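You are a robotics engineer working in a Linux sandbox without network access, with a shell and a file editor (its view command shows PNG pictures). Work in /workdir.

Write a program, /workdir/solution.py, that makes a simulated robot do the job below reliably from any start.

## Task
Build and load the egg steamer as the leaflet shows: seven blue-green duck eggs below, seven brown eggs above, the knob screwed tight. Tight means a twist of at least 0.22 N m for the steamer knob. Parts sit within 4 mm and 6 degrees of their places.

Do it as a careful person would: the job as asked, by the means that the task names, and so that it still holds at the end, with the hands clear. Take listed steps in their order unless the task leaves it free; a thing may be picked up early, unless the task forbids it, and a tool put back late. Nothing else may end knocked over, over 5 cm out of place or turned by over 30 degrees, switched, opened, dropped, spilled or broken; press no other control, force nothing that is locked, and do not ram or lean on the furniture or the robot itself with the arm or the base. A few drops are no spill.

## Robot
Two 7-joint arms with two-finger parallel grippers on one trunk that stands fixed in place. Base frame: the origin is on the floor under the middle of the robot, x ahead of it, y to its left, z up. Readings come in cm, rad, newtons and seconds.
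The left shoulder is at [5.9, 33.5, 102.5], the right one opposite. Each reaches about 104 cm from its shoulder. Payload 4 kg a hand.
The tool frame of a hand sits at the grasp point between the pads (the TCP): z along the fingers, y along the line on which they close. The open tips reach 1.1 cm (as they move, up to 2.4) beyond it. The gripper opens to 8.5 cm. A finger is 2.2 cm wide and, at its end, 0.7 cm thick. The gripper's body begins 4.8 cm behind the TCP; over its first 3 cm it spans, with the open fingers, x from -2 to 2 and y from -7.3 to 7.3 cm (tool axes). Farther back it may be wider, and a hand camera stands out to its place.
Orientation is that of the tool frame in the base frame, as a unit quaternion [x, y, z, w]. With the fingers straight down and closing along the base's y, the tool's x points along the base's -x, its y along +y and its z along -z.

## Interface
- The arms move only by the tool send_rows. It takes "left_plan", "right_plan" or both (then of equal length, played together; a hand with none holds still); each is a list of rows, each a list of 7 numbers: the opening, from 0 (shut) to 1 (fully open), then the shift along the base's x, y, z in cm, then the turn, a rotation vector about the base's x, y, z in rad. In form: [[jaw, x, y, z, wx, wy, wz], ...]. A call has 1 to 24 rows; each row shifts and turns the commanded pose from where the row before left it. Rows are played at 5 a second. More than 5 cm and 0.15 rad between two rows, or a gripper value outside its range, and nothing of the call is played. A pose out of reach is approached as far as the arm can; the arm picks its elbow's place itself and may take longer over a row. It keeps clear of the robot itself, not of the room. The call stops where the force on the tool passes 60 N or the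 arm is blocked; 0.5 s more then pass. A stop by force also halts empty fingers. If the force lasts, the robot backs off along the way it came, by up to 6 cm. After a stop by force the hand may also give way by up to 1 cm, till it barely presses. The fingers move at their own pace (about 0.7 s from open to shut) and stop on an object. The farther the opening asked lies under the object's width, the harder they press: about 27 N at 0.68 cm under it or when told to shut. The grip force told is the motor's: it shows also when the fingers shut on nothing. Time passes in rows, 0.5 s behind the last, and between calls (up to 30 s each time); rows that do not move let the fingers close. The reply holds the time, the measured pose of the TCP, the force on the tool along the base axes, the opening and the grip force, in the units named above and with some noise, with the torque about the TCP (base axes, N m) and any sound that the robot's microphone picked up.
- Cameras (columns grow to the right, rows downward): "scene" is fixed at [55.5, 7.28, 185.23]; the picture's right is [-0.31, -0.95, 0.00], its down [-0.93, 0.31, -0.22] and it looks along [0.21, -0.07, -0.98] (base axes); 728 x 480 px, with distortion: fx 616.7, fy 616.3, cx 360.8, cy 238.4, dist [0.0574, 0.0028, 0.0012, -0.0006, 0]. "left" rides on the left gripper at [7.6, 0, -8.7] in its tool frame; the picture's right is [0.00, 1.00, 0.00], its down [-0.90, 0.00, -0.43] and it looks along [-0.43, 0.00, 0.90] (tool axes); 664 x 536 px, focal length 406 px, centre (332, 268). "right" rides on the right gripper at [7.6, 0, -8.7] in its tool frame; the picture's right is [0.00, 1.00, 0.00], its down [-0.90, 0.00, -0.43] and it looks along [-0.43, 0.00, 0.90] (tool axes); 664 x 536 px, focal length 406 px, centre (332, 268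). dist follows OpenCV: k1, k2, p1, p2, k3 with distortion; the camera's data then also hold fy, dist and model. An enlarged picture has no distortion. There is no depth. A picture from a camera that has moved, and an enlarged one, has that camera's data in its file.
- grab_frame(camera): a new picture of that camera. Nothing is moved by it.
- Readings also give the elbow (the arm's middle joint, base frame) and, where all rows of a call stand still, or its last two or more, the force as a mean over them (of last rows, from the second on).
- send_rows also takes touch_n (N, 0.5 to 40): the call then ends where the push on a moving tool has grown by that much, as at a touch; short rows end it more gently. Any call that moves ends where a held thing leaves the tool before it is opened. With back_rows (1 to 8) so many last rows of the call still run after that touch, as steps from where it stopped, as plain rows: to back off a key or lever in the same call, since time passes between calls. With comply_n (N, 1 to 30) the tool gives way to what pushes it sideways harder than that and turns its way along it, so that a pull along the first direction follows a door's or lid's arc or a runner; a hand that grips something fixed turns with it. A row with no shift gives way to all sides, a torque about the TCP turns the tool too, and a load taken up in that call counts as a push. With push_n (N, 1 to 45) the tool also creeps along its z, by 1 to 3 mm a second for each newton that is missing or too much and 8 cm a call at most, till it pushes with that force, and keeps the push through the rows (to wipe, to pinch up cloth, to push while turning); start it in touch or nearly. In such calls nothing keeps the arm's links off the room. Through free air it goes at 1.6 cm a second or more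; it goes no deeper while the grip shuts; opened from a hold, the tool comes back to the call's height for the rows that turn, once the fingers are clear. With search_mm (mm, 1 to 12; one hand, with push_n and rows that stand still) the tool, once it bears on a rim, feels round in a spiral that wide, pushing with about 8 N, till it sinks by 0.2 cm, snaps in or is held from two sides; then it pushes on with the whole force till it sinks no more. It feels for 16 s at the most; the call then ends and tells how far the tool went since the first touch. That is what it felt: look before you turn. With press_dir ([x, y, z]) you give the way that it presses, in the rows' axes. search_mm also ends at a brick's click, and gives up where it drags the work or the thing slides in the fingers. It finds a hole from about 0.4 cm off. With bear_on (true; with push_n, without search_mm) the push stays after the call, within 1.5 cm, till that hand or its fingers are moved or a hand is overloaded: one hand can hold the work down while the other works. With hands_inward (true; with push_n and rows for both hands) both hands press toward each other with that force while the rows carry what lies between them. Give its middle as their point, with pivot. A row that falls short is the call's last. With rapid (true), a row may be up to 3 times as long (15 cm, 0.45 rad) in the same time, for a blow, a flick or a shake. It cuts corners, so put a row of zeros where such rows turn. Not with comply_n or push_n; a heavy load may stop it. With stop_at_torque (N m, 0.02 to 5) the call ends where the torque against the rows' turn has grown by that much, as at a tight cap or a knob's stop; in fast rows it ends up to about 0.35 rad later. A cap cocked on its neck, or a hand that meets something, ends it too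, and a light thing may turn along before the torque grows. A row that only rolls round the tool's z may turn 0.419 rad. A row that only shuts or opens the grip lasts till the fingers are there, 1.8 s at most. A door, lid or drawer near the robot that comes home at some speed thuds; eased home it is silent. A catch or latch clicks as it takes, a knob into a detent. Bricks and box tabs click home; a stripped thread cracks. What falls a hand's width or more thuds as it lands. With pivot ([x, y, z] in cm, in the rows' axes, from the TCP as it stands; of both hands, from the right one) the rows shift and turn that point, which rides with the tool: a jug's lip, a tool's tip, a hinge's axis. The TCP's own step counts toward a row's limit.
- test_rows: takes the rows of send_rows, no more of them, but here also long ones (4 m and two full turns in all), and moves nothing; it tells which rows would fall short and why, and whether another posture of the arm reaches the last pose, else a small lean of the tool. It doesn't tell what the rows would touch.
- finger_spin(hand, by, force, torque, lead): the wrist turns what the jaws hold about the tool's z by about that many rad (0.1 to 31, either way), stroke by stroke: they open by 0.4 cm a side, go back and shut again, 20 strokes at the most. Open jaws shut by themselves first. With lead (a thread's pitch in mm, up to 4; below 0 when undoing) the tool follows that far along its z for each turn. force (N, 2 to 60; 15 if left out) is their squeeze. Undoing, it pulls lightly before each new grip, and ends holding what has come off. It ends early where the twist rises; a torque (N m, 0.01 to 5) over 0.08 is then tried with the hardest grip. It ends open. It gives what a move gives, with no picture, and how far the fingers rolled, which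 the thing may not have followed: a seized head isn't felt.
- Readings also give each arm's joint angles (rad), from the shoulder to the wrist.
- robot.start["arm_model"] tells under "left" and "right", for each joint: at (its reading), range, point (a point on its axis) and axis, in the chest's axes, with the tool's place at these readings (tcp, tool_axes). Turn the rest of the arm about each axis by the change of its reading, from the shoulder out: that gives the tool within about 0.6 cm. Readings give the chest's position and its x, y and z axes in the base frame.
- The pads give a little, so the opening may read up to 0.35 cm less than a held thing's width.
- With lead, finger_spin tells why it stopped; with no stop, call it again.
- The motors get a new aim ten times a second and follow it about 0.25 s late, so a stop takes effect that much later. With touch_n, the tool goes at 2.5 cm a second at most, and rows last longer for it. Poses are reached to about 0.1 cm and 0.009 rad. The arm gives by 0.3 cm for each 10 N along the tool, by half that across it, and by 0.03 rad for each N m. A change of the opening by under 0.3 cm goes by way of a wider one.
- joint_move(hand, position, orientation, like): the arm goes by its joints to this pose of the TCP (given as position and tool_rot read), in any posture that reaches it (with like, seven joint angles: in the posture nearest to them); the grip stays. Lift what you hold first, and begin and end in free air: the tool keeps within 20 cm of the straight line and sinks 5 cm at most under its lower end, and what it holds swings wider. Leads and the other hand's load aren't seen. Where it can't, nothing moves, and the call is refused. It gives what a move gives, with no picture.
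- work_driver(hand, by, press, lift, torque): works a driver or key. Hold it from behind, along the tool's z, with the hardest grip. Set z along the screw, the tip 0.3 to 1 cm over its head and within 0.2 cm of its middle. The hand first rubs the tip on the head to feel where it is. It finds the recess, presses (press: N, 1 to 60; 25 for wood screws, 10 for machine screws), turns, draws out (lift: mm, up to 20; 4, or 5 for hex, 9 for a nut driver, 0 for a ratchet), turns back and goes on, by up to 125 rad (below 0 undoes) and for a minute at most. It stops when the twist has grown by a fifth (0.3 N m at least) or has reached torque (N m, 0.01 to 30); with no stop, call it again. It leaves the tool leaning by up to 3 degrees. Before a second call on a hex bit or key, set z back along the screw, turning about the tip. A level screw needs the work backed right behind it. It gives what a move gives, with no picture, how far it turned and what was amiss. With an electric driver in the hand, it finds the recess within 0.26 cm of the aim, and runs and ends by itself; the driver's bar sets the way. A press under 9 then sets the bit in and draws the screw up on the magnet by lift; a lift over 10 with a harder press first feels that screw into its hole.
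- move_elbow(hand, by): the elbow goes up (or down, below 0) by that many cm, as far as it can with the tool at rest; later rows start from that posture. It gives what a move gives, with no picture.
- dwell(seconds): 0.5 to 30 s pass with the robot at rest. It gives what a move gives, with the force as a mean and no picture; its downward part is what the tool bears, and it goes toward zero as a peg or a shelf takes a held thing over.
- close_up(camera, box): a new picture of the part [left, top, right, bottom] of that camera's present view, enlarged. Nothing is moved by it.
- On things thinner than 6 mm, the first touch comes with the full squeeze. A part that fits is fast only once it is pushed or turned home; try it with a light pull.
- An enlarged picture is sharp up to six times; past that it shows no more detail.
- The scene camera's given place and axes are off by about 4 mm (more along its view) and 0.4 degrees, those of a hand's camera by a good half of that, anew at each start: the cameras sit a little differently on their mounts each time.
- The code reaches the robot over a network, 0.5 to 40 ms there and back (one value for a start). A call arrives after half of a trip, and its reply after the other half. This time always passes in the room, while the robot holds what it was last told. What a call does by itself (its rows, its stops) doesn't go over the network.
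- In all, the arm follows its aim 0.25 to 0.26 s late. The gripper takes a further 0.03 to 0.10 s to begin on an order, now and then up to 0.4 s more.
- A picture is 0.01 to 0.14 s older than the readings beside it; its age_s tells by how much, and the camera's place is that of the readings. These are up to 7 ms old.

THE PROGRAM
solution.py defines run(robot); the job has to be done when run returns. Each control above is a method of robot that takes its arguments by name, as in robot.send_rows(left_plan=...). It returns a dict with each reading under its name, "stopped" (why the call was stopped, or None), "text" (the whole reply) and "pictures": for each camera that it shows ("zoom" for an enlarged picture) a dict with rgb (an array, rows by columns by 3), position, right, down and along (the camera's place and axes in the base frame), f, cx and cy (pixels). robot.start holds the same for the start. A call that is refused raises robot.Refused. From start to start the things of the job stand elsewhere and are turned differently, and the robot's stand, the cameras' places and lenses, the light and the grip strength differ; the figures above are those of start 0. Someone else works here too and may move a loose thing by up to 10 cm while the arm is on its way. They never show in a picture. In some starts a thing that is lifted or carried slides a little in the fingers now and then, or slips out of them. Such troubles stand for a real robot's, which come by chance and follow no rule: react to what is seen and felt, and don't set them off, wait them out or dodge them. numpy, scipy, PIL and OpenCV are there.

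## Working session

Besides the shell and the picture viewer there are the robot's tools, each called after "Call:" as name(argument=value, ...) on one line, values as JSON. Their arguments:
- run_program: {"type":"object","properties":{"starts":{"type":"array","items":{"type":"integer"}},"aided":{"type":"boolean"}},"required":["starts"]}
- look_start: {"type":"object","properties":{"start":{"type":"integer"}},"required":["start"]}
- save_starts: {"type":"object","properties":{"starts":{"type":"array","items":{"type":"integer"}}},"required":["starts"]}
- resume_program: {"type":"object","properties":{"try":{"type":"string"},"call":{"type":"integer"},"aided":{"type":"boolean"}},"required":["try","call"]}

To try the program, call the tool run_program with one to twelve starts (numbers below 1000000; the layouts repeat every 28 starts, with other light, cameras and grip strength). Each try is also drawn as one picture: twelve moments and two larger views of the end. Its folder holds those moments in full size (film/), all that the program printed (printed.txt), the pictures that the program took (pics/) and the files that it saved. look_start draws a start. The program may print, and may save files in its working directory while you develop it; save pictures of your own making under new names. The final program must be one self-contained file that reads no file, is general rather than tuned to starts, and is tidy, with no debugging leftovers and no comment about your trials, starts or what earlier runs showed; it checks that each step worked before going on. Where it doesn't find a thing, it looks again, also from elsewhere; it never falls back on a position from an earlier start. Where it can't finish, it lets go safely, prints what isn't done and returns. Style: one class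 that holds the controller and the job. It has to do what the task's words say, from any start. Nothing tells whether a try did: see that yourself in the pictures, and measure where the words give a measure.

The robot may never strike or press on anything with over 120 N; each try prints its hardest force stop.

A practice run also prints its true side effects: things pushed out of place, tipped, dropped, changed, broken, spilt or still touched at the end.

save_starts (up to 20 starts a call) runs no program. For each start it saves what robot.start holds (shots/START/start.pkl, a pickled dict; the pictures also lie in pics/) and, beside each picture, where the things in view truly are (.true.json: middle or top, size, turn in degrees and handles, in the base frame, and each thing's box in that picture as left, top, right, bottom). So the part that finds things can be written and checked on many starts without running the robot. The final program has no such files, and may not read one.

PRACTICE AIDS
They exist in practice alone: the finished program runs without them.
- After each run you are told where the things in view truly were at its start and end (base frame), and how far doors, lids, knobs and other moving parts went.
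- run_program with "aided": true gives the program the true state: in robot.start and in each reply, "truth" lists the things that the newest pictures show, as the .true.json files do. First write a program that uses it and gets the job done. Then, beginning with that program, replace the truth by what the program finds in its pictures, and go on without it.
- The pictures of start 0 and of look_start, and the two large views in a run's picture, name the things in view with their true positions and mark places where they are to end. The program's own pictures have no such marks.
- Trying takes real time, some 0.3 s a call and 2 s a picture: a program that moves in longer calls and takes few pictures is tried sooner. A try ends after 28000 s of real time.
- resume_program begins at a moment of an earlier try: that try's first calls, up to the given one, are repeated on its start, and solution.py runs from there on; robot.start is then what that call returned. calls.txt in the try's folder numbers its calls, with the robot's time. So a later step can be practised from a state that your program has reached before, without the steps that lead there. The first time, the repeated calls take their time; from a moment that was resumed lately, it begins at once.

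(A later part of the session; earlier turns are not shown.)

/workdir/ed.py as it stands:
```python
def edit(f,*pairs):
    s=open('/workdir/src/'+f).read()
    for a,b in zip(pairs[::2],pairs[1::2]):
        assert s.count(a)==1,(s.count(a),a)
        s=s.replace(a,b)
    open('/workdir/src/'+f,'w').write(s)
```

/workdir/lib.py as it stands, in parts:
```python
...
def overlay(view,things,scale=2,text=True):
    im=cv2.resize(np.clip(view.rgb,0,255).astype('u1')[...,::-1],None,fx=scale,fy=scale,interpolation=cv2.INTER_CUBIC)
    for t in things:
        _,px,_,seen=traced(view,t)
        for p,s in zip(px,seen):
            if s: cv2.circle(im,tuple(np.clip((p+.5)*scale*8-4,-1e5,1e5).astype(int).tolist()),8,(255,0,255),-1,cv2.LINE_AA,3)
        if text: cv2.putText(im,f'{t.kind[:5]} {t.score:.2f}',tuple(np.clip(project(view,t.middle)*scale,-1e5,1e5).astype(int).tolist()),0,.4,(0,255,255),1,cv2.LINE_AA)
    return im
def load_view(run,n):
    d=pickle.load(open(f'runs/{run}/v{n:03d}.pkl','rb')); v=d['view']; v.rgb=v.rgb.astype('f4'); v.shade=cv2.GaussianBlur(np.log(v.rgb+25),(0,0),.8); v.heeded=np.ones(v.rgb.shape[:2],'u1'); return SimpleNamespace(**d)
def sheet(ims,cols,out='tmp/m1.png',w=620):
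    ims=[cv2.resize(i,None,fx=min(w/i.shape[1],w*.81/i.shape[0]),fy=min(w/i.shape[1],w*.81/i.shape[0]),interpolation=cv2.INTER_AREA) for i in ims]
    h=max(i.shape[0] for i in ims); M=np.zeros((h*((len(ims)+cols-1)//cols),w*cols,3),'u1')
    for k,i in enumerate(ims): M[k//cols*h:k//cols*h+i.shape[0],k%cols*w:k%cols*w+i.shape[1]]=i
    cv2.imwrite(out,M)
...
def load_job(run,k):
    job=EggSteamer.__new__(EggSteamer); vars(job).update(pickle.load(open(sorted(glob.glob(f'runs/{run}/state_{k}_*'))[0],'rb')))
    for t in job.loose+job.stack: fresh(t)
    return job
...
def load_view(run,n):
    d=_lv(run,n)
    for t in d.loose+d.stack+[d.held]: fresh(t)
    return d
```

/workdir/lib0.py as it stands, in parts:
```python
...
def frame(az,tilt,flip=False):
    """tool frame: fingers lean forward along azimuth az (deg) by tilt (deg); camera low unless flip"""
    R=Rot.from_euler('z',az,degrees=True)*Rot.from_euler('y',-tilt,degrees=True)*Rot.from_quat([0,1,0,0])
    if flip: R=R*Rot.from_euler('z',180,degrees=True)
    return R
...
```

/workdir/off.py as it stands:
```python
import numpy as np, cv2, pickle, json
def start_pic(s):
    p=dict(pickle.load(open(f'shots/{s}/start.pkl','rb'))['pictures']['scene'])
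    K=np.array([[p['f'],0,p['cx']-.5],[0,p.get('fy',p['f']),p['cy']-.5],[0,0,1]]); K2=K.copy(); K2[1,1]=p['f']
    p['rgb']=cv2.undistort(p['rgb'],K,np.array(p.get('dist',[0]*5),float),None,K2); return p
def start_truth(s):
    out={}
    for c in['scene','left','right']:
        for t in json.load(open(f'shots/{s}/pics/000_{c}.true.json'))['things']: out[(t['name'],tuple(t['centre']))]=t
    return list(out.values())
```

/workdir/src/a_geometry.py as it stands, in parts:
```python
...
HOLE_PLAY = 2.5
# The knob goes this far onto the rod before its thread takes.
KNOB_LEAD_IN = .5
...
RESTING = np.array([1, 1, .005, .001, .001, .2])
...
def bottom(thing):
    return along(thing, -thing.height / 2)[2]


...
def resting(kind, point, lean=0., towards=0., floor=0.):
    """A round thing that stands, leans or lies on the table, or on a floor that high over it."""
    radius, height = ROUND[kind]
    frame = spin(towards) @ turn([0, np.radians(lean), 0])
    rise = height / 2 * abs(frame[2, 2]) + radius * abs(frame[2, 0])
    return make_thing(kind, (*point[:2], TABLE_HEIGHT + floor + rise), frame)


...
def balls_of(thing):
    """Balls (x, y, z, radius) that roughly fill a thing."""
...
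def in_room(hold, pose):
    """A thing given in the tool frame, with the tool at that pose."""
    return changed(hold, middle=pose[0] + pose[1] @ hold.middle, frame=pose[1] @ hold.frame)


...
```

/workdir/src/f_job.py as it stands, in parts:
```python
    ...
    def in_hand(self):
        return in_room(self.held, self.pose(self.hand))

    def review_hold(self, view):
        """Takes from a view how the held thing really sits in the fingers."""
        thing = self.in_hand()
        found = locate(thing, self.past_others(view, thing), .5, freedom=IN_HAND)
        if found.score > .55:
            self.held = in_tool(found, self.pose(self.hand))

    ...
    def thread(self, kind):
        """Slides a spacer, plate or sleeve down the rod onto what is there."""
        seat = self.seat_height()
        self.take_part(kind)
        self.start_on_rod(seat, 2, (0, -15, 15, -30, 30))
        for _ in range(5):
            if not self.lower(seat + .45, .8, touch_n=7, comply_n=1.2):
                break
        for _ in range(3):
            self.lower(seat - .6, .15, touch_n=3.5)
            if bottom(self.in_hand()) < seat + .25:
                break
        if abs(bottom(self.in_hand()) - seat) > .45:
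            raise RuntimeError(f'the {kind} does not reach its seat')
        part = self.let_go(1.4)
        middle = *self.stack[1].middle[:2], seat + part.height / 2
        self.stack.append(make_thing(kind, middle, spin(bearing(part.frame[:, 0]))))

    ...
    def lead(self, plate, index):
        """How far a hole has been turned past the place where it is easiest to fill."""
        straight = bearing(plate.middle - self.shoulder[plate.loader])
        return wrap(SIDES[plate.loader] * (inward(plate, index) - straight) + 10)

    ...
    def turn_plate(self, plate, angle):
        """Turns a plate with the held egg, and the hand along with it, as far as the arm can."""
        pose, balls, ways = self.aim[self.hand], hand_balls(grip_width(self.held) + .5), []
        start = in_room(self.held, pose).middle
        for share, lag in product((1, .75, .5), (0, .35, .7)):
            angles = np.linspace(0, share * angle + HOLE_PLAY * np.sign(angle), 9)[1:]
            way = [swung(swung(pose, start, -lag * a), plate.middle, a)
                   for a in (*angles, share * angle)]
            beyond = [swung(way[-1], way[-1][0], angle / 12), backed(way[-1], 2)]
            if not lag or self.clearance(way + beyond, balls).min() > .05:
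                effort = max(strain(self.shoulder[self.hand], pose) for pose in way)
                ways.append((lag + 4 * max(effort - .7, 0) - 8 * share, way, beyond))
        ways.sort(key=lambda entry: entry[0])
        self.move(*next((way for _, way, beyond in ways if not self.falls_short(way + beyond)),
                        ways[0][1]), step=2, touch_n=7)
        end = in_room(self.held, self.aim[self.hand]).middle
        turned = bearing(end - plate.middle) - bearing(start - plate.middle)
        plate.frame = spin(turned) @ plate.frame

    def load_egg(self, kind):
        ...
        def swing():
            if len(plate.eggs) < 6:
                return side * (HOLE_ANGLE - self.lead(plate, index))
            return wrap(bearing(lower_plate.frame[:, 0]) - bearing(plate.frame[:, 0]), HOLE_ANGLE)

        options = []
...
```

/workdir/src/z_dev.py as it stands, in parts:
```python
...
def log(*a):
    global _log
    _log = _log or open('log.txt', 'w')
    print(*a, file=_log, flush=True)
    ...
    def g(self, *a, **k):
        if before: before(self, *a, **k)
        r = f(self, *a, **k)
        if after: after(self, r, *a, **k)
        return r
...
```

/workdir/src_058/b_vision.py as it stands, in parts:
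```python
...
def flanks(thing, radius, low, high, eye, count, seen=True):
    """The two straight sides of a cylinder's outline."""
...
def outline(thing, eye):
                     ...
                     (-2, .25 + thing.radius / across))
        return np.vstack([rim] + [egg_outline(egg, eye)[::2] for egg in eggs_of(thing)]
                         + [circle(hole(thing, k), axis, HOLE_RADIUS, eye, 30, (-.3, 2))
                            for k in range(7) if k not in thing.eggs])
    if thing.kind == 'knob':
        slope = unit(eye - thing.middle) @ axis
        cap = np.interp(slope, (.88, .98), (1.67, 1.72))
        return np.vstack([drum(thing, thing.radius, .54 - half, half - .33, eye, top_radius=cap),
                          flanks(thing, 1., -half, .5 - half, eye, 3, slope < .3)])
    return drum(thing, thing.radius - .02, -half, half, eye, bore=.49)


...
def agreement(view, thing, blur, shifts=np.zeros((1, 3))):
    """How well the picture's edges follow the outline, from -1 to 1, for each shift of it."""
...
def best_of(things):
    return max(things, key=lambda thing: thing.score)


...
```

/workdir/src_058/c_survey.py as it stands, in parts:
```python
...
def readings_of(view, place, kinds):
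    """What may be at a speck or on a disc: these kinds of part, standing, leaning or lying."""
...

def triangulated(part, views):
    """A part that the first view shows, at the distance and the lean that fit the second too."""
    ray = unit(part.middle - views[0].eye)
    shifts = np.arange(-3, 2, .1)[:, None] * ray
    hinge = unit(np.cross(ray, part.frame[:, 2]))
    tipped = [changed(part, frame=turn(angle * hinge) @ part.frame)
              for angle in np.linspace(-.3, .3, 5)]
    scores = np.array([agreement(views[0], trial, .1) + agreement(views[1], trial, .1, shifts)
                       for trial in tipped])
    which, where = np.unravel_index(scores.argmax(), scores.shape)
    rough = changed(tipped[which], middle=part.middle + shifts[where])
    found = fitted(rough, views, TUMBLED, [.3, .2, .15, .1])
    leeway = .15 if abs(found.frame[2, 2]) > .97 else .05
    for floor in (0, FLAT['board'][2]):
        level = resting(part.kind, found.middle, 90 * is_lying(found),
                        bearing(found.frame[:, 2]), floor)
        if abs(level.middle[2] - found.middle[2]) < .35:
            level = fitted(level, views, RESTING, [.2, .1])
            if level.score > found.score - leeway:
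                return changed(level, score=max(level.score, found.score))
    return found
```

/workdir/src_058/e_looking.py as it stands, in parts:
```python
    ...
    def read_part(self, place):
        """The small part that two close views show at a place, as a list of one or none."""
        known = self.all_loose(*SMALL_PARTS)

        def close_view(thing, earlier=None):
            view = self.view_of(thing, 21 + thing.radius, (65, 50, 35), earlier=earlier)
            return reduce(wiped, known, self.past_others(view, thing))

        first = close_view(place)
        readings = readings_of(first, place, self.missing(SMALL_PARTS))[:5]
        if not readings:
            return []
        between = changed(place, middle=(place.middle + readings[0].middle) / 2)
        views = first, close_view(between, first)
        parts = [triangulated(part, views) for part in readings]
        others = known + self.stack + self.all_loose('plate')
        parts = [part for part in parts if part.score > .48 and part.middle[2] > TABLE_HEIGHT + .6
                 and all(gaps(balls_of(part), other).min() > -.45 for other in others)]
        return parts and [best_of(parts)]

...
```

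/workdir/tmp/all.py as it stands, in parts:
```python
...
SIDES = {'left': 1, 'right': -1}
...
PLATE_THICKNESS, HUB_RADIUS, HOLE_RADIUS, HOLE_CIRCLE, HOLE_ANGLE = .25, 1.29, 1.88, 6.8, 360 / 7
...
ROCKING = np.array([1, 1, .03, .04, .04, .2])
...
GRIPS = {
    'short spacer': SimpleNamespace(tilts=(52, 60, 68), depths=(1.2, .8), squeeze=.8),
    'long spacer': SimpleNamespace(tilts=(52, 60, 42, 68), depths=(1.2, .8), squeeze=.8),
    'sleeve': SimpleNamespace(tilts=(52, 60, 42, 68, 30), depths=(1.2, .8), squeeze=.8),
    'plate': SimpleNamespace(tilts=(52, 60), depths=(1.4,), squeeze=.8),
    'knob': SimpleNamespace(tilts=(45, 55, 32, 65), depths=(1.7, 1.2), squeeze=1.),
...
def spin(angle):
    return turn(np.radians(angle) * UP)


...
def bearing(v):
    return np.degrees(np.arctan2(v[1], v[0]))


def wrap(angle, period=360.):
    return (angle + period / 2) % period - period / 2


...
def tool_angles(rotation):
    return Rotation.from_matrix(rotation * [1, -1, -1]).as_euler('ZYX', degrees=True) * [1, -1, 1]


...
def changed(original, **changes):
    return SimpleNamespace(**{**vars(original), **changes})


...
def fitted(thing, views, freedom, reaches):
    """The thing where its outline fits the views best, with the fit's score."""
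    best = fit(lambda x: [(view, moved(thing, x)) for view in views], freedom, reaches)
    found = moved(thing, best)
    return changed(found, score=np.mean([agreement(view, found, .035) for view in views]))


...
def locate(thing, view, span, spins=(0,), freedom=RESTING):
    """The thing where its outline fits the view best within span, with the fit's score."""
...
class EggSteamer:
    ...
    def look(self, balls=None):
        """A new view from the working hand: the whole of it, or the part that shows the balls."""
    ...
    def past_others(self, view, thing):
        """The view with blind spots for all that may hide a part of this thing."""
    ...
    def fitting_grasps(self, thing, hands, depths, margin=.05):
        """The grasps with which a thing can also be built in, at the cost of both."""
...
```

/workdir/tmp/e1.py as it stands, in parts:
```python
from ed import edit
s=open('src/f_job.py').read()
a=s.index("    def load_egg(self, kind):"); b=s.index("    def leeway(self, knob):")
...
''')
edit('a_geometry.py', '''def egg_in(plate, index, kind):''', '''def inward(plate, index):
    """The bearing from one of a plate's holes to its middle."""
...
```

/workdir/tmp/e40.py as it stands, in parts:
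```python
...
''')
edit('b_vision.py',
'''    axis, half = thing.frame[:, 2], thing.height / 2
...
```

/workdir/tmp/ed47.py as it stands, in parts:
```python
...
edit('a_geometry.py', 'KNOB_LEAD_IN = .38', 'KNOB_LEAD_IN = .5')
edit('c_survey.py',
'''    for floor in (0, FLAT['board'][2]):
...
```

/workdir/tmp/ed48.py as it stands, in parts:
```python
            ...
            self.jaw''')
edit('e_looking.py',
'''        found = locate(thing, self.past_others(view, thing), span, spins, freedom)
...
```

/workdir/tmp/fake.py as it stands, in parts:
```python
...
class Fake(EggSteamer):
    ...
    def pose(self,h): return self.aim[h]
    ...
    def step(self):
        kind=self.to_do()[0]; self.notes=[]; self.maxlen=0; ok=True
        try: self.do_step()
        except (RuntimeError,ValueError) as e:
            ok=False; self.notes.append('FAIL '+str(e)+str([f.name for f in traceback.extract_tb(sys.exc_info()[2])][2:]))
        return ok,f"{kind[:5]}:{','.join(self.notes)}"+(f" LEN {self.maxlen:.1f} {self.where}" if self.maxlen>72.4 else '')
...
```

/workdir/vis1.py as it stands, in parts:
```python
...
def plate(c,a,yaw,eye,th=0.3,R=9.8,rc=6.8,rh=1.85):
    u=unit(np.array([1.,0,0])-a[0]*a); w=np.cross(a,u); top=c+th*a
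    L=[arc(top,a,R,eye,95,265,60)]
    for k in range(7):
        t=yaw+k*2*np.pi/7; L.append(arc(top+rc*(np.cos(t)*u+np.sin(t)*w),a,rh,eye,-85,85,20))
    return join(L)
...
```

```bash
cd /workdir; cat lg tr; grep -n "STEP hen egg 17" -A 45 runs/059_start111/log.txt | cut -c1-230; grep -c SHORT runs/059_*/log.txt; grep -n "TROUBLE\|WOUND" runs/059_*/log.txt | cut -c1-260
```

```text
#!/bin/bash
# lg run step_regex [sed range] : compact log of a step (Q=1 keeps joints)
grep -v "^    S \|^    T \|close_up\|settled\|^survey" /workdir/runs/$1/log.txt | awk -v p="^STEP $2" '/^STEP/{on=($0~p)} on' | sed "s/send_ //; s/'stopped in row \([0-9]*\)[^]]\{0,22\}\([^]]*\)/STOP \1 \2/; s/ g[0-9.]* / /; s/  */ /g; s/[{}']//g" | { [ -n "$Q" ] && cat || sed 's/ q\[[^]]*\]//; s/ e\[[^]]*\]//'; } | cut -c1-${W:-190} | sed -n "${3:-1,60}p"
#!/bin/bash
# tr run before after : log lines round each trouble
grep -v "^    S \|^    T \|close_up\|^survey" /workdir/runs/$1/log.txt | sed "s/send_ //; s/'stopped in row \([0-9]*\)[^]]\{0,22\}\([^]]*\)/STOP \1 \2/; s/ g[0-9.]* / /; s/  */ /g; s/[{}']//g" | grep -B${2:-8} -A${3:-0} "^TROUBLE" | cut -c1-${4:-230}
707:STEP hen egg 17 t=750.6 wall=516 call=447
708-  t=751.8 move_ r n=0 [81.17 -2.91 94.37] [-5. 33. -1.] F[0.2, 0.7, 0.3] T[-0.06, -0.01, -0.01] w4.79 g0.0 q[ 0.5  1.  -0.   0.7  0.4  1.  -0.7] e[ 38. -16. 125.] {'hand': 'right', 'by': 25} ['right hand out of reach, approach
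709-  t=755.3 send_ r n=8 [72.66 -5.71 85.96] [-1. 73. -0.] F[-0.2, 0.5, 0.9] T[-0.02, -0.02, -0.01] w4.79 g0.0 q[ 1.4  1.6  1.4  1.8  0.2 -0.4 -1.7] e[ 15.   8. 102.]  
710-  t=760.1 move_ r n=0 [72.64 -5.68 86.  ] [-2. 73. -0.] F[0.1, -0.4, 0.8] T[0.02, 0.0, 0.0] w4.79 g0.0 q[ 0.7  1.   0.1  1.8 -0.8 -0.9  0.2] e[ 33. -10. 124.] {'hand': 'right', 'by': 25} ['right hand out of reach, approached a
711-  t=762.0 send_ r n=3 [71.66 -5.99 85.15] [-1. 78. -0.] F[0.3, 0.5, -0.4] T[0.02, -0.02, 0.03] w4.79 g0.0 q[ 0.8  1.1  0.1  1.8 -0.8 -1.1  0.1] e[ 34.  -8. 122.]  
712-  t=763.1 close_up right
713-  view 70
714-    find plate score 0.70 at [91.59 -4.19 78.  ] d [-0.01 -0.09  0.  ] turn [-0.01 -0.82 -5.84]
715-  t=767.7 send_ r n=16 [ 37.92 -42.95  98.04] [-0.  0.  0.] F[0.8, -0.7, 0.1] T[-0.02, -0.03, 0.03] w4.79 g0.0 q[ 0.5  0.2  0.9  2.  -0.2  1.1  0.5] e[ 13. -30. 144.]  
716-  t=770.8 send_ r n=11 [ 67.   -39.82  83.85] [-6. 35. -0.] F[0.5, -0.5, 1.0] T[0.04, 0.01, 0.03] w5.22 g0.1 q[-0.2  0.7 -0.1  1.9 -1.2 -0.1  1.2] e[ 32. -38. 135.]  
717-    grasp hen egg right cost -1.56 jaw 5.2 hold [-0.2   0.    1.83] tilt 35 of 52
718-  settled 0.07 cm 0.11 deg
719-  t=771.8 close_up right
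720-  view 71
721-    find hen egg score 0.98 at [ 71.24 -40.46  77.45] d [-0.   -0.17  0.  ] turn [0. 0. 4.]
722-  t=776.2 send_ r n=15 [ 70.34 -40.4   79.  ] [-6. 35. -0.] F[0.2, 0.0, 0.4] T[0.0, 0.01, -0.02] w5.22 g0.2 q[-0.3  0.8 -0.2  1.8 -1.1 -0.2  1.2] e[ 36. -42. 131.] {'touch_n': 4} 
723-  t=777.3 send_ r n=1 [ 70.33 -40.4   79.02] [-6. 35. -0.] F[-0.5, -0.3, -0.3] T[-0.02, 0.0, -0.03] w4.35 g18.6 q[-0.3  0.8 -0.2  1.8 -1.1 -0.2  1.2] e[ 36. -42. 131.]  
724-  t=778.9 send_ r n=5 [ 70.29 -40.39  82.13] [-6. 35. -0.] F[0.4, 0.3, -0.6] T[-0.02, 0.01, -0.01] w4.35 g18.6 q[-0.1  0.8  0.   1.8 -1.2  0.   1.2] e[ 35. -36. 133.]  
725-  t=781.9 send_ r n=11 [ 82.76 -13.13  94.21] [45. 33.  1.] F[-0.3, 0.6, -0.8] T[-0.02, 0.0, 0.03] w4.35 g18.4 q[ 0.2  1.   0.4  0.8 -0.8  1.1  1. ] e[ 40. -25. 126.]  
726-    offset 0 cost 3.15
727-  settled 0.05 cm 0.15 deg
728-  t=782.9 close_up right
729-  view 72
730-    find plate score 0.87 at [91.61 -4.08 85.49] d [ 0.03  0.12 -0.01] turn [ 0.42 -2.39  0.15]
731-    hold hen egg [-0.15  0.    1.81] score 0.84 -> d [ 0.03 -0.01 -0.02] turn [-0.01 -0.03 -0.01]
732-  t=784.9 send_ r n=6 [86.15 -9.55 90.35] [45. 35.  0.] F[-0.6, 0.3, -0.5] T[0.0, -0.03, 0.01] w4.35 g18.5 q[ 0.2  1.1  0.3  0.6 -0.8  1.   0.9] e[ 43. -24. 121.]  
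733-  t=787.0 send_ r n=8 [86.23 -9.72 87.76] [46. 35.  0.] F[0.4, 0.5, -0.4] T[0.02, 0.03, 0.0] w4.35 g18.5 q[ 0.2  1.1  0.3  0.7 -0.8  1.   1. ] e[ 44. -25. 119.] {'touch_n': 4} 
734-  t=788.8 send_ r n=5 [ 87.11 -10.39  87.69] [55. 35. -0.] F[-0.6, 0.2, 0.6] T[0.01, 0.02, 0.0] w4.35 g17.7 q[ 0.2  1.3  0.3  0.4 -0.8  1.1  1. ] e[ 46. -27. 115.] {'touch_n': 7} 
735-  t=790.5 send_ r n=6 [ 87.11 -10.4   87.4 ] [54. 35. -0.] F[1.6, 0.9, 1.5] T[0.04, -0.03, 0.0] w4.35 g18.2 q[ 0.2  1.2  0.3  0.4 -0.8  1.1  1. ] e[ 45. -27. 116.] {'touch_n': 3} 
736-  t=791.5 send_ r n=1 [ 87.11 -10.4   87.28] [54. 35. -0.] F[0.0, 0.1, 0.2] T[0.03, -0.01, 0.0] w4.8 g0.0 q[ 0.2  1.2  0.3  0.4 -0.8  1.1  1. ] e[ 45. -27. 116.]  
737-  t=793.2 send_ r n=6 [ 85.11 -13.33  93.83] [54. 35. -0.] F[-0.6, 0.3, 0.1] T[0.01, 0.02, 0.01] w4.8 g0.1 q[ 0.2  1.1  0.3  0.5 -0.8  1.2  1.1] e[ 43. -28. 121.]  
738-  settled 0.07 cm 0.00 deg
739-  t=794.2 close_up right
740-  view 73
741-    find hen egg score 0.97 at [87.69 -9.68 85.93] d [ 0.04 -0.08  0.08] turn [ 0.03  0.06 -0.  ]
742-  t=794.2 grab_frame scene
743-    T steamer foot [91.6, -4.1, 83.1] yaw -113.0 tilt 0
744-    T short spacer [91.6, -4.1, 75.9] yaw -22.0 tilt 0
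745-    T duck egg [94.4, -10.3, 78.7] yaw 157.0 tilt 91
746-    T duck egg [91.6, 2.7, 78.7] yaw -102.0 tilt 91
747-    T duck egg [86.3, 0.2, 78.7] yaw -9.0 tilt 91
748-    T duck egg [84.9, -5.5, 78.7] yaw 35.0 tilt 91
749-    T duck egg [88.5, -10.2, 78.7] yaw 135.0 tilt 91
750-    T egg plate [91.5, -4.1, 78.0] yaw 179.0 tilt 0
751-    T long spacer [91.6, -4.1, 81.7] yaw 69.0 tilt 0
752-    T hen egg [93.5, -10.7, 85.9] yaw -25.0 tilt 90
runs/059_start111/log.txt:0
runs/059_start27/log.txt:0
runs/059_start83/log.txt:0
runs/059_start27/log.txt:516:TROUBLE RuntimeError: the plate is not properly in the fingers last fit plate [ 87.29 -31.73  75.  ] 0.96 ['do_job', 'do_step', 'thread', 'start_on_rod', 'go_to_best', 'travel', 'follow', 'move', 'check_hold']
runs/059_start83/log.txt:253:TROUBLE RuntimeError: the plate does not reach its seat last fit rod [91.6  -4.09 83.12] 0.81 ['do_job', 'do_step', 'thread']
runs/059_start83/log.txt:971:TROUBLE RuntimeError: the right hand did not get where it was sent last fit rod [91.64 -4.09 83.13] 0.93 ['do_job', 'do_step', 'start_knob', 'move']
```

```bash
cd /workdir; cat > tmp/t_p.py <<'EOF'
from lib import *
d=load_view('059_start111',70); p=d.stack[3]
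print('believed before',wrap(bearing(p.frame[:,0]),HOLE_ANGLE), 'true',wrap(179,HOLE_ANGLE))
job=load_job('059_start111',17); job.stack=d.stack; job.loose=d.loose; job.held=None
v=job.past_others(d.view,p)
ims=[]
f=locate(p,v,.8,range(-24,25,3),ROCKING); print(f.score,wrap(bearing(f.frame[:,0]),HOLE_ANGLE))
ims.append(overlay(v,[f]))
for a in range(-10,7,2):
    t=fitted(changed(p,frame=spin(a)@p.frame),[v],ROCKING,[.25,.15,.1]); print(a,round(t.score,2),wrap(bearing(t.frame[:,0]),HOLE_ANGLE).round(1),t.middle)
ims.append(overlay(v,[p]))
sheet(ims,2,w=900)
d=load_view('059_start111',72); print('upper before',wrap(bearing(d.stack[-1].frame[:,0]),HOLE_ANGLE),wrap(bearing(d.stack[3].frame[:,0]),HOLE_ANGLE))
d=load_view('059_start111',73); print('upper after',wrap(bearing(d.stack[-1].frame[:,0]),HOLE_ANGLE))
EOF
./py tmp/t_p.py; ./tr 059_start83 14 3 250
```

```text
believed before -8.293953373670966 true 24.714285714285715
0.7013888628751701 -14.132529241232753
-10 0.35 -17.9 [91.61 -4.19 78.  ]
-8 0.46 -16.0 [91.61 -4.19 78.  ]
-6 0.7 -14.1 [91.59 -4.19 78.  ]
-4 0.7 -14.1 [91.59 -4.19 78.  ]
-2 0.7 -14.1 [91.59 -4.19 78.  ]
0 0.34 -8.9 [91.61 -4.18 78.  ]
2 0.3 -7.7 [91.62 -4.18 78.  ]
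4 0.29 -5.2 [91.62 -4.19 78.  ]
6 0.32 -2.7 [91.63 -4.18 78.01]
upper before 19.845125735935106 -14.132529241232753
upper after -22.79796393123609
 settled 0.05 cm 0.00 deg
 view 23
 hold plate [-0.59 0. 1.97] score 0.78 -> d [-0. 0.01 -0.01] turn [-0.08 0.14 0.23]
 view 24
 find rod score 0.81 at [91.6 -4.09 83.12] d [-0.09 0.03 -0. ] turn [ 0. -0. 0.]
 t=269.9 l n=9 [90.51 -3.81 95.59] [-24. 52. -0.] F[0.2, -0.5, -1.5] T[0.01, 0.05, -0.02] w2.4 q[ 0.5 1.1 0.2 0.7 -0.3 0.4 0.2] e[ 40. 17. 122.] 
 t=271.2 l n=16 [90.61 -3.75 95.49] [-24. 52. -0.] F[1.4, 0.5, -0.6] T[0.05, -0.02, 0.03] w2.4 q[ 0.5 1.1 0.2 0.7 -0.3 0.4 0.2] e[ 40. 17. 122.] touch_n: 2.5 [STOP 4 e ]
 t=274.8 l n=3 [90.5 -3.69 94.18] [-23. 52. 0.] F[-0.5, 1.0, 0.4] T[-0.02, -0.02, -0.02] w2.4 q[ 0.5 1.1 0.2 0.7 -0.3 0.4 0.2] e[ 40. 17. 122.] push_n: 4, search_mm: 3, press_dir: [0, 0, -1] [the left tool went since the first touch: [-0.09, 0.05, -1
 t=276.0 l n=11 [90.47 -3.65 93.84] [-23. 51. 0.] F[1.7, 0.5, -2.2] T[0.02, 0.03, -0.03] w2.4 q[ 0.5 1.1 0.2 0.7 -0.3 0.4 0.2] e[ 40. 16. 121.] touch_n: 2.5 [STOP 4 e ]
 t=285.5 l n=3 [90.47 -3.68 86.17] [-23. 53. 2.] F[-1.6, 0.0, -2.8] T[0.01, 0.08, 0.0] w2.4 q[ 0.5 1.2 0.2 0.8 -0.3 0.2 0.2] e[ 41. 15. 118.] push_n: 4, search_mm: 3, press_dir: [0, 0, -1] [the left tool went since the first touch: [-0.02, 0.01, -7.7
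 t=288.8 l n=11 [90.47 -3.65 80.19] [-23. 53. 2.] F[-1.5, -2.1, -0.6] T[-0.07, 0.05, -0.01] w2.4 q[ 0.5 1.3 0.2 0.8 -0.3 0.1 0.2] e[ 42. 15. 115.] touch_n: 7, comply_n: 1.2 
 t=290.0 l n=11 [90.47 -3.66 80.19] [-23. 53. 2.] F[-1.1, -1.1, -0.7] T[-0.02, 0.03, -0.04] w2.4 q[ 0.5 1.3 0.2 0.8 -0.3 0.1 0.2] e[ 42. 15. 114.] touch_n: 3.5 [STOP 3 e ]
 t=291.3 l n=11 [90.47 -3.66 80.18] [-23. 53. 2.] F[0.3, -0.9, -0.2] T[0.05, 0.05, -0.01] w2.4 q[ 0.5 1.3 0.2 0.8 -0.3 0.1 0.2] e[ 42. 15. 115.] touch_n: 3.5 [STOP 4 e ]
 t=292.6 l n=10 [90.48 -3.66 80.18] [-23. 53. 2.] F[0.4, 0.4, -0.1] T[-0.01, 0.01, 0.01] w2.4 q[ 0.5 1.3 0.2 0.8 -0.3 0.1 0.2] e[ 42. 15. 115.] touch_n: 3.5 [STOP 4 e ]
TROUBLE RuntimeError: the plate does not reach its seat last fit rod [91.6 -4.09 83.12] 0.81 [do_job, do_step, thread]
 t=297.1 l n=20 [90.46 -3.48 96.76] [-23. 53. 2.] F[-0.4, -0.1, -1.9] T[-0.01, 0.03, 0.0] w2.4 q[ 0.5 1.1 0.2 0.7 -0.3 0.4 0.1] e[ 39. 16. 123.] 
 t=301.1 l n=12 [91.76 26.2 79.79] [-17. 52. -0.] F[0.4, -0.2, -2.7] T[0.02, 0.0, -0.03] w2.4 q[-0.2 1.2 -0.4 1.1 -0.2 0. 0.7] e[ 44. 41. 118.] 
 t=303.8 l n=13 [91.79 26.19 77.5 ] [-17. 52. 0.] F[-0.8, -1.7, 1.0] T[-0.15, -0.17, 0.0] w2.4 q[-0.2 1.3 -0.4 1.1 -0.2 -0. 0.7] e[ 45. 41. 116.] touch_n: 3 [STOP 11 e]
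--
 find knob score 0.77 at [63.63 -2.95 75.15] d [ 0.02 -0.02 0. ] turn [ 0. 0. -4.]
 t=1052.1 r n=15 [62.8 -2.89 76.39] [ 4. 55. 0.] F[-0.1, 0.0, -0.4] T[0.0, -0.01, -0.03] w5.14 q[ 1.3 1.2 0.8 1.9 -0.1 -0.4 -1. ] e[ 18. 5. 117.] touch_n: 4 
 t=1053.2 r n=1 [62.79 -2.89 76.4 ] [ 4. 55. 0.] F[0.5, -0.1, -0.1] T[0.0, -0.01, -0.01] w3.54 q[ 1.3 1.2 0.8 1.9 -0.1 -0.4 -1. ] e[ 18. 5. 117.] 
 t=1054.7 r n=5 [62.76 -2.96 79.53] [ 4. 55. 0.] F[-1.0, -0.4, 0.1] T[0.01, 0.0, 0.05] w3.54 q[ 1.3 1.1 0.8 2. -0.1 -0.4 -0.9] e[ 18. 3. 120.] 
 t=1058.0 r n=10 [84.91 -9.55 95.88] [39. 55. -0.] F[0.6, -0.7, -0.1] T[-0.01, 0.0, 0.0] w3.52 q[ 0.3 0.9 0.4 1.2 1.6 -0.6 -1.5] e[ 38. -24. 129.] 
 settled 0.10 cm 0.11 deg
 view 89
 hold knob [-0.54 0. 1.4 ] score 0.82 -> d [-0.14 0.08 -0.16] turn [0.02 0.57 0.02]
 view 90
 find rod score 0.93 at [91.64 -4.09 83.13] d [0.08 0.02 0. ] turn [ 0. 0. -0.]
 t=1061.9 r n=6 [91.17 -4.23 95.19] [38. 55. 0.] F[0.5, -0.3, -0.7] T[-0.01, -0.01, 0.0] w3.52 q[ 0.4 1.1 0.5 0.8 1.8 -0.7 -1.9] e[ 41. -21. 122.] 
 t=1063.5 r n=10 [91.17 -4.26 94.75] [38. 55. 0.] F[0.3, 0.1, 0.8] T[0.02, 0.01, 0.02] w3.52 q[ 0.3 1.1 0.5 0.8 1.8 -0.7 -1.9] e[ 41. -21. 122.] touch_n: 2.5 [STOP 5 ce]
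 t=1067.2 r n=3 [91.05 -4.46 94.18] [39. 55. -0.] F[0.6, 0.4, 0.8] T[0.01, 0.0, -0.03] w3.52 q[ 0.3 1.1 0.4 0.8 1.8 -0.7 -1.9] e[ 41. -21. 122.] push_n: 4, search_mm: 3, press_dir: [0, 0, -1] [the right tool went since the first touch: [-0.14, -0.13,
 t=1069.7 r n=10 [90.93 -4.09 94.15] [ 1. 54. -0.] F[-4.0, -0.4, 1.9] T[0.0, 0.1, 0.04] w3.52 q[ 0.8 1.4 1.5 0.9 1.7 -0.7 -3.1] e[ 35. -3. 111.] stop_at_torque: 0.13 [right hand out of reach, approached as far as the arm can: row 7 (row 7: joint 7 at
TROUBLE RuntimeError: the right hand did not get where it was sent last fit rod [91.64 -4.09 83.13] 0.93 [do_job, do_step, start_knob, move]
 t=1070.6 r n=1 [91.07 -4.05 94.03] [ 1. 55. -0.] F[0.1, -0.5, 0.5] T[-0.04, 0.01, 0.01] w4.37 q[ 0.8 1.4 1.5 0.9 1.7 -0.7 -3.1] e[ 34. -3. 110.] 
 t=1072.5 r n=6 [87.81 -4.11 96.51] [11. 54. -9.] F[-0.4, 0.7, 0.4] T[-0.02, 0.05, -0.03] w4.37 q[ 0.9 1.3 1.5 1. 1.7 -0.7 -2.9] e[ 31. -1. 113.] 
 t=1077.1 r n=19 [ 38.03 -43. 97.84] [0. 0. 0.] F[0.0, -0.1, 0.7] T[-0.01, 0.01, 0.01] w4.37 q[ 0.8 0.6 1.7 2. 2.5 -1.3 -2. ] e[ 24. -16. 136.] 
```

View /workdir/tmp/m1.png

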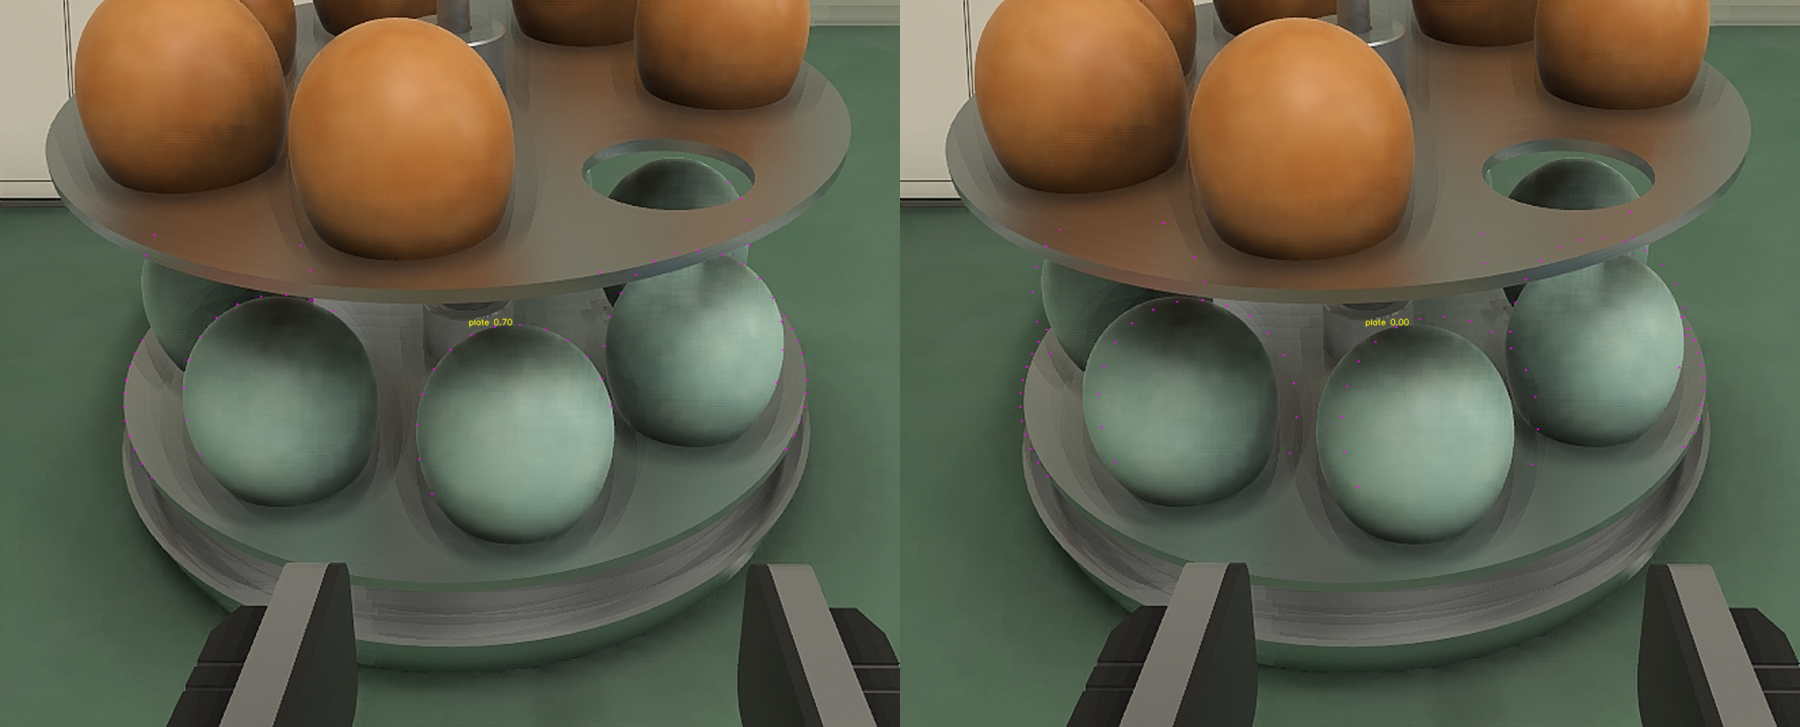

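```bash
cd /workdir; cat > tmp/e_1.py <<'EOF'
from ed import edit
edit('f_job.py', '''        start = in_room(self.held, pose).middle
        for share''', '''        start, need = in_room(self.held, pose).middle, 8 if len(plate.eggs) < 6 else 80
        for share''', '''- 8 * share, way''', '''- need * share, way''',
'''            return wrap(bearing(lower_plate.frame[:, 0]) - bearing(plate.frame[:, 0]), HOLE_ANGLE)
''', '''            easiest = side * (10 - self.lead(plate, index)) * (plate is not lower_plate)
            mismatch = bearing(lower_plate.frame[:, 0]) - bearing(plate.frame[:, 0])
            return easiest + wrap(mismatch - easiest, HOLE_ANGLE)
''', '''        if abs(bottom(self.in_hand()) - seat) > .45:
            raise''', '''        if abs(bottom(self.in_hand()) - seat) > .45:
            self.review_hold(self.look(balls_of(self.in_hand())))
        if abs(bottom(self.in_hand()) - seat) > .45:
            raise''')
edit('a_geometry.py', '''# The knob goes this far''', '''# The radius of the knob's neck, and how far the knob leans when it has tipped onto its rim.
KNOB_NECK, KNOB_LEAN = 1., 31
# The knob goes this far''', '''    rise = height / 2 * abs(frame[2, 2]) + radius * abs(frame[2, 0])
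''', '''    edge = KNOB_NECK if kind == 'knob' and lean <= KNOB_LEAN else radius
    rise = height / 2 * abs(frame[2, 2]) + edge * abs(frame[2, 0])
''')
edit('b_vision.py', 'flanks(thing, 1., -half', 'flanks(thing, KNOB_NECK, -half')
edit('c_survey.py', '''def triangulated(''', '''def tipped_over(knob, views):
    """The knob as it rests on its neck and its rim, where that fits the views best."""
    grid = np.array([[x, y, 0] for x, y in product(np.arange(-1, 1.1, .1), repeat=2)])
    trials = [resting('knob', knob.middle, KNOB_LEAN, towards) for towards in range(0, 360, 15)]
    scores = np.sum([[agreement(view, trial, .08, grid) for trial in trials] for view in views], 0)
    return best_of(fitted(changed(trials[k], middle=trials[k].middle + grid[scores[k].argmax()]),
                          views, RESTING, [.2, .15, .1]) for k in scores.max(1).argsort()[-4:])


def triangulated(''')
EOF
./py tmp/e_1.py; awk 'length>100' src/[a-w]_*.py
cat > tmp/t_k.py <<'EOF'
from lib import *
import re
def lean(t): return round(float(np.degrees(np.arccos(min(1, abs(t.frame[2, 2]))))), 1)
def s(t): return f'{t.middle} lean {lean(t)} to {bearing(t.frame[:,2]):.0f} sc {t.score:.2f}'
print('true 70.56,-16.98,75.48 lean 31 to -28')
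cases=[('058_start54',a,b,(70.5,-17)) for a,b in ((11,12),(26,27),(42,43))]
for run in ('059_start27','059_start83','059_start111','058_start21','058_start49','058_start55'):
    L=open(f'runs/{run}/log.txt').read().split('\n'); nv=0
    for l in L:
        m=re.match(r'  view (\d+)',l)
        if m: nv=int(m.group(1))
        m=re.match(r"    read .*'knob', array\(\[ *([-\d.]+) *, *([-\d.]+)",l)
        if m: cases.append((run,nv-1,nv,(float(m.group(1)),float(m.group(2))))); break
for run,a,b,xy in cases:
    views=[load_view(run,n).view for n in (a,b)]
    rs=readings_of(views[0],resting('unknown',xy),['knob'])[:5]
    ps=[triangulated(p,views) for p in rs]
    best=best_of(ps); t0=time.time()
    print(run,a,b,s(best),'->',s(best_of(tipped_over(p,views) for p in ps)),f'{time.time()-t0:.1f}s',flush=True)
EOF
./py tmp/t_k.py
```

```text
true 70.56,-16.98,75.48 lean 31 to -28
058_start54 11 12 [ 70.61 -16.91  74.93] lean 33.6 to 158 sc 0.49 -> [ 70.54 -16.92  75.5 ] lean 31.0 to -26 sc 0.69 0.5s
058_start54 26 27 [ 70.85 -16.75  74.51] lean 12.4 to -139 sc 0.46 -> [ 70.54 -17.    75.5 ] lean 31.0 to -27 sc 0.65 0.5s
058_start54 42 43 [ 70.81 -16.66  74.63] lean 15.6 to -124 sc 0.46 -> [ 70.56 -17.01  75.5 ] lean 31.0 to -27 sc 0.66 0.5s
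059_start27 11 12 [63.43 -2.9  75.15] lean 0.0 to 14 sc 0.76 -> [63.16 -2.72 75.5 ] lean 31.0 to -169 sc 0.45 0.5s
059_start83 11 12 [63.54 -2.89 75.15] lean 0.0 to -98 sc 0.76 -> [63.19 -2.95 75.5 ] lean 31.0 to 152 sc 0.45 0.5s
059_start111 11 12 [63.57 -2.92 75.15] lean 0.0 to -5 sc 0.73 -> [63.31 -2.95 75.5 ] lean 31.0 to 156 sc 0.47 0.3s
058_start21 17 18 [ 75.45 -33.71  75.15] lean 0.0 to -5 sc 0.81 -> [ 75.21 -33.64  75.5 ] lean 31.0 to 129 sc 0.50 0.5s
058_start49 17 18 [ 75.29 -33.7   75.15] lean 0.0 to -35 sc 0.83 -> [ 75.01 -33.68  75.5 ] lean 31.0 to -136 sc 0.52 0.5s
058_start55 11 12 [63.5  -2.91 75.15] lean 0.0 to 93 sc 0.82 -> [63.19 -2.76 75.5 ] lean 31.0 to -157 sc 0.49 0.5s
```

```bash
cd /workdir; cat > tmp/e_1.py <<'EOF'
from ed import edit
edit('e_looking.py', '''        others = known + self.stack''', '''        tipped = [tipped_over(part, views) for part in parts if part.kind == 'knob']
        parts += [knob for knob in tipped if knob.score > .55]
        others = known + self.stack''')
EOF
./py tmp/e_1.py
cat > tmp/t_g.py <<'EOF'
import sys; sys.path.insert(0,'tmp')
from fake import *
f=sorted(glob.glob('runs/058_start54/state_19_*'))[0]
for dx,to in ((0,-27),(.1,-20),(-.1,-35)):
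    j=Fake(f)
    k=resting('knob',(70.55+dx,-16.98),KNOB_LEAN,to)
    j.loose=[t for t in j.loose if t.kind!='knob']+[k]
    if dx==0: print([(t.kind,t.middle) for t in j.loose])
    o=sorted((g for g in j.fitting_grasps(k,SIDES,GRIPS['knob'].depths,.35) if g.cost<np.inf),key=lambda g:g.cost)
    print(len(o),[(g.hand,round(g.cost,1),tool_angles(g.pose[1]).round()) for g in o[:4]])
    print(j.step(), j.step())
EOF
./py tmp/t_g.py; ./lg 058_start54 "knob" '1,200' | grep -n "grasp\|TROUBLE\|find knob\|hold knob"
```

```text
[('blue tray', array([ 67.65, -33.23,  75.2 ])), ('red tray', array([67.89, 26.78, 75.2 ])), ('board', array([68.16, -5.79, 74.4 ])), ('knob', array([ 70.55, -16.98,  75.5 ]))]
10 [('right', np.float64(-1.0), array([-43.,  16., -11.])), ('right', np.float64(-1.0), array([-43.,  16., -11.])), ('left', np.float64(-1.0), array([-43.,  26., -15.])), ('right', np.float64(-0.9), array([-40.,  25., -12.]))]
(True, 'knob:r45') (True, 'tight:')
7 [('right', np.float64(-0.9), array([-38.,  26., -16.])), ('right', np.float64(-0.9), array([-41.,  17., -15.])), ('right', np.float64(-0.7), array([-41.,  17., -15.])), ('left', np.float64(-0.7), array([-41.,  27., -19.]))]
(True, 'knob:r55') (True, 'tight:')
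13 [('right', np.float64(-1.2), array([-44.,  15.,  -7.])), ('right', np.float64(-1.0), array([-44.,  15.,  -7.])), ('left', np.float64(-0.9), array([-46.,  25., -10.])), ('right', np.float64(-0.9), array([-43.,  24.,  -7.]))]
(True, 'knob:r45') (True, 'tight:')
2:TROUBLE RuntimeError: no pose for this step can be reached last fit rod [86.51 -3.27 83.12] 0.85 [do_job, do_step, start_knob, take_part, move_aside, pick, go_to_best]
76:TROUBLE RuntimeError: no pose for this step can be reached last fit knob [ 69.88 -16.37 76.07] 0.57 [do_job, do_step, start_knob, take_part, move_aside, pick, go_to_best]
97:TROUBLE RuntimeError: no pose for this step can be reached last fit knob [ 69.89 -16.33 76.07] 0.53 [do_job, do_step, start_knob, take_part, move_aside, pick, go_to_best]
119: grasp knob left cost -2.33 jaw 5.1 hold [-0.57 0. 1.52] tilt 45 of 21
121: find knob score 0.54 at [ 70.54 -16.9 75.15] d [-0.07 -0.04 0. ] turn [-0. -0. -4.]
127: hold knob [-0.35 0. 1.51] score 0.85 -> d [ 0.2 -0.07 -0.15] turn [-0.08 0.22 -0.08]
```

```bash
cd /workdir; cat src/[a-w]_*.py > solution.py; awk 'length>100' solution.py; python3 -c "import solution" && python3 -m pyflakes solution.py 2>&1 | head; wc -l solution.py; cp solution.py tmp/final_v3.py; rm -rf src_060; cp -r src src_060
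```

```text
python3.13: No module named pyflakes
1763 solution.py
```

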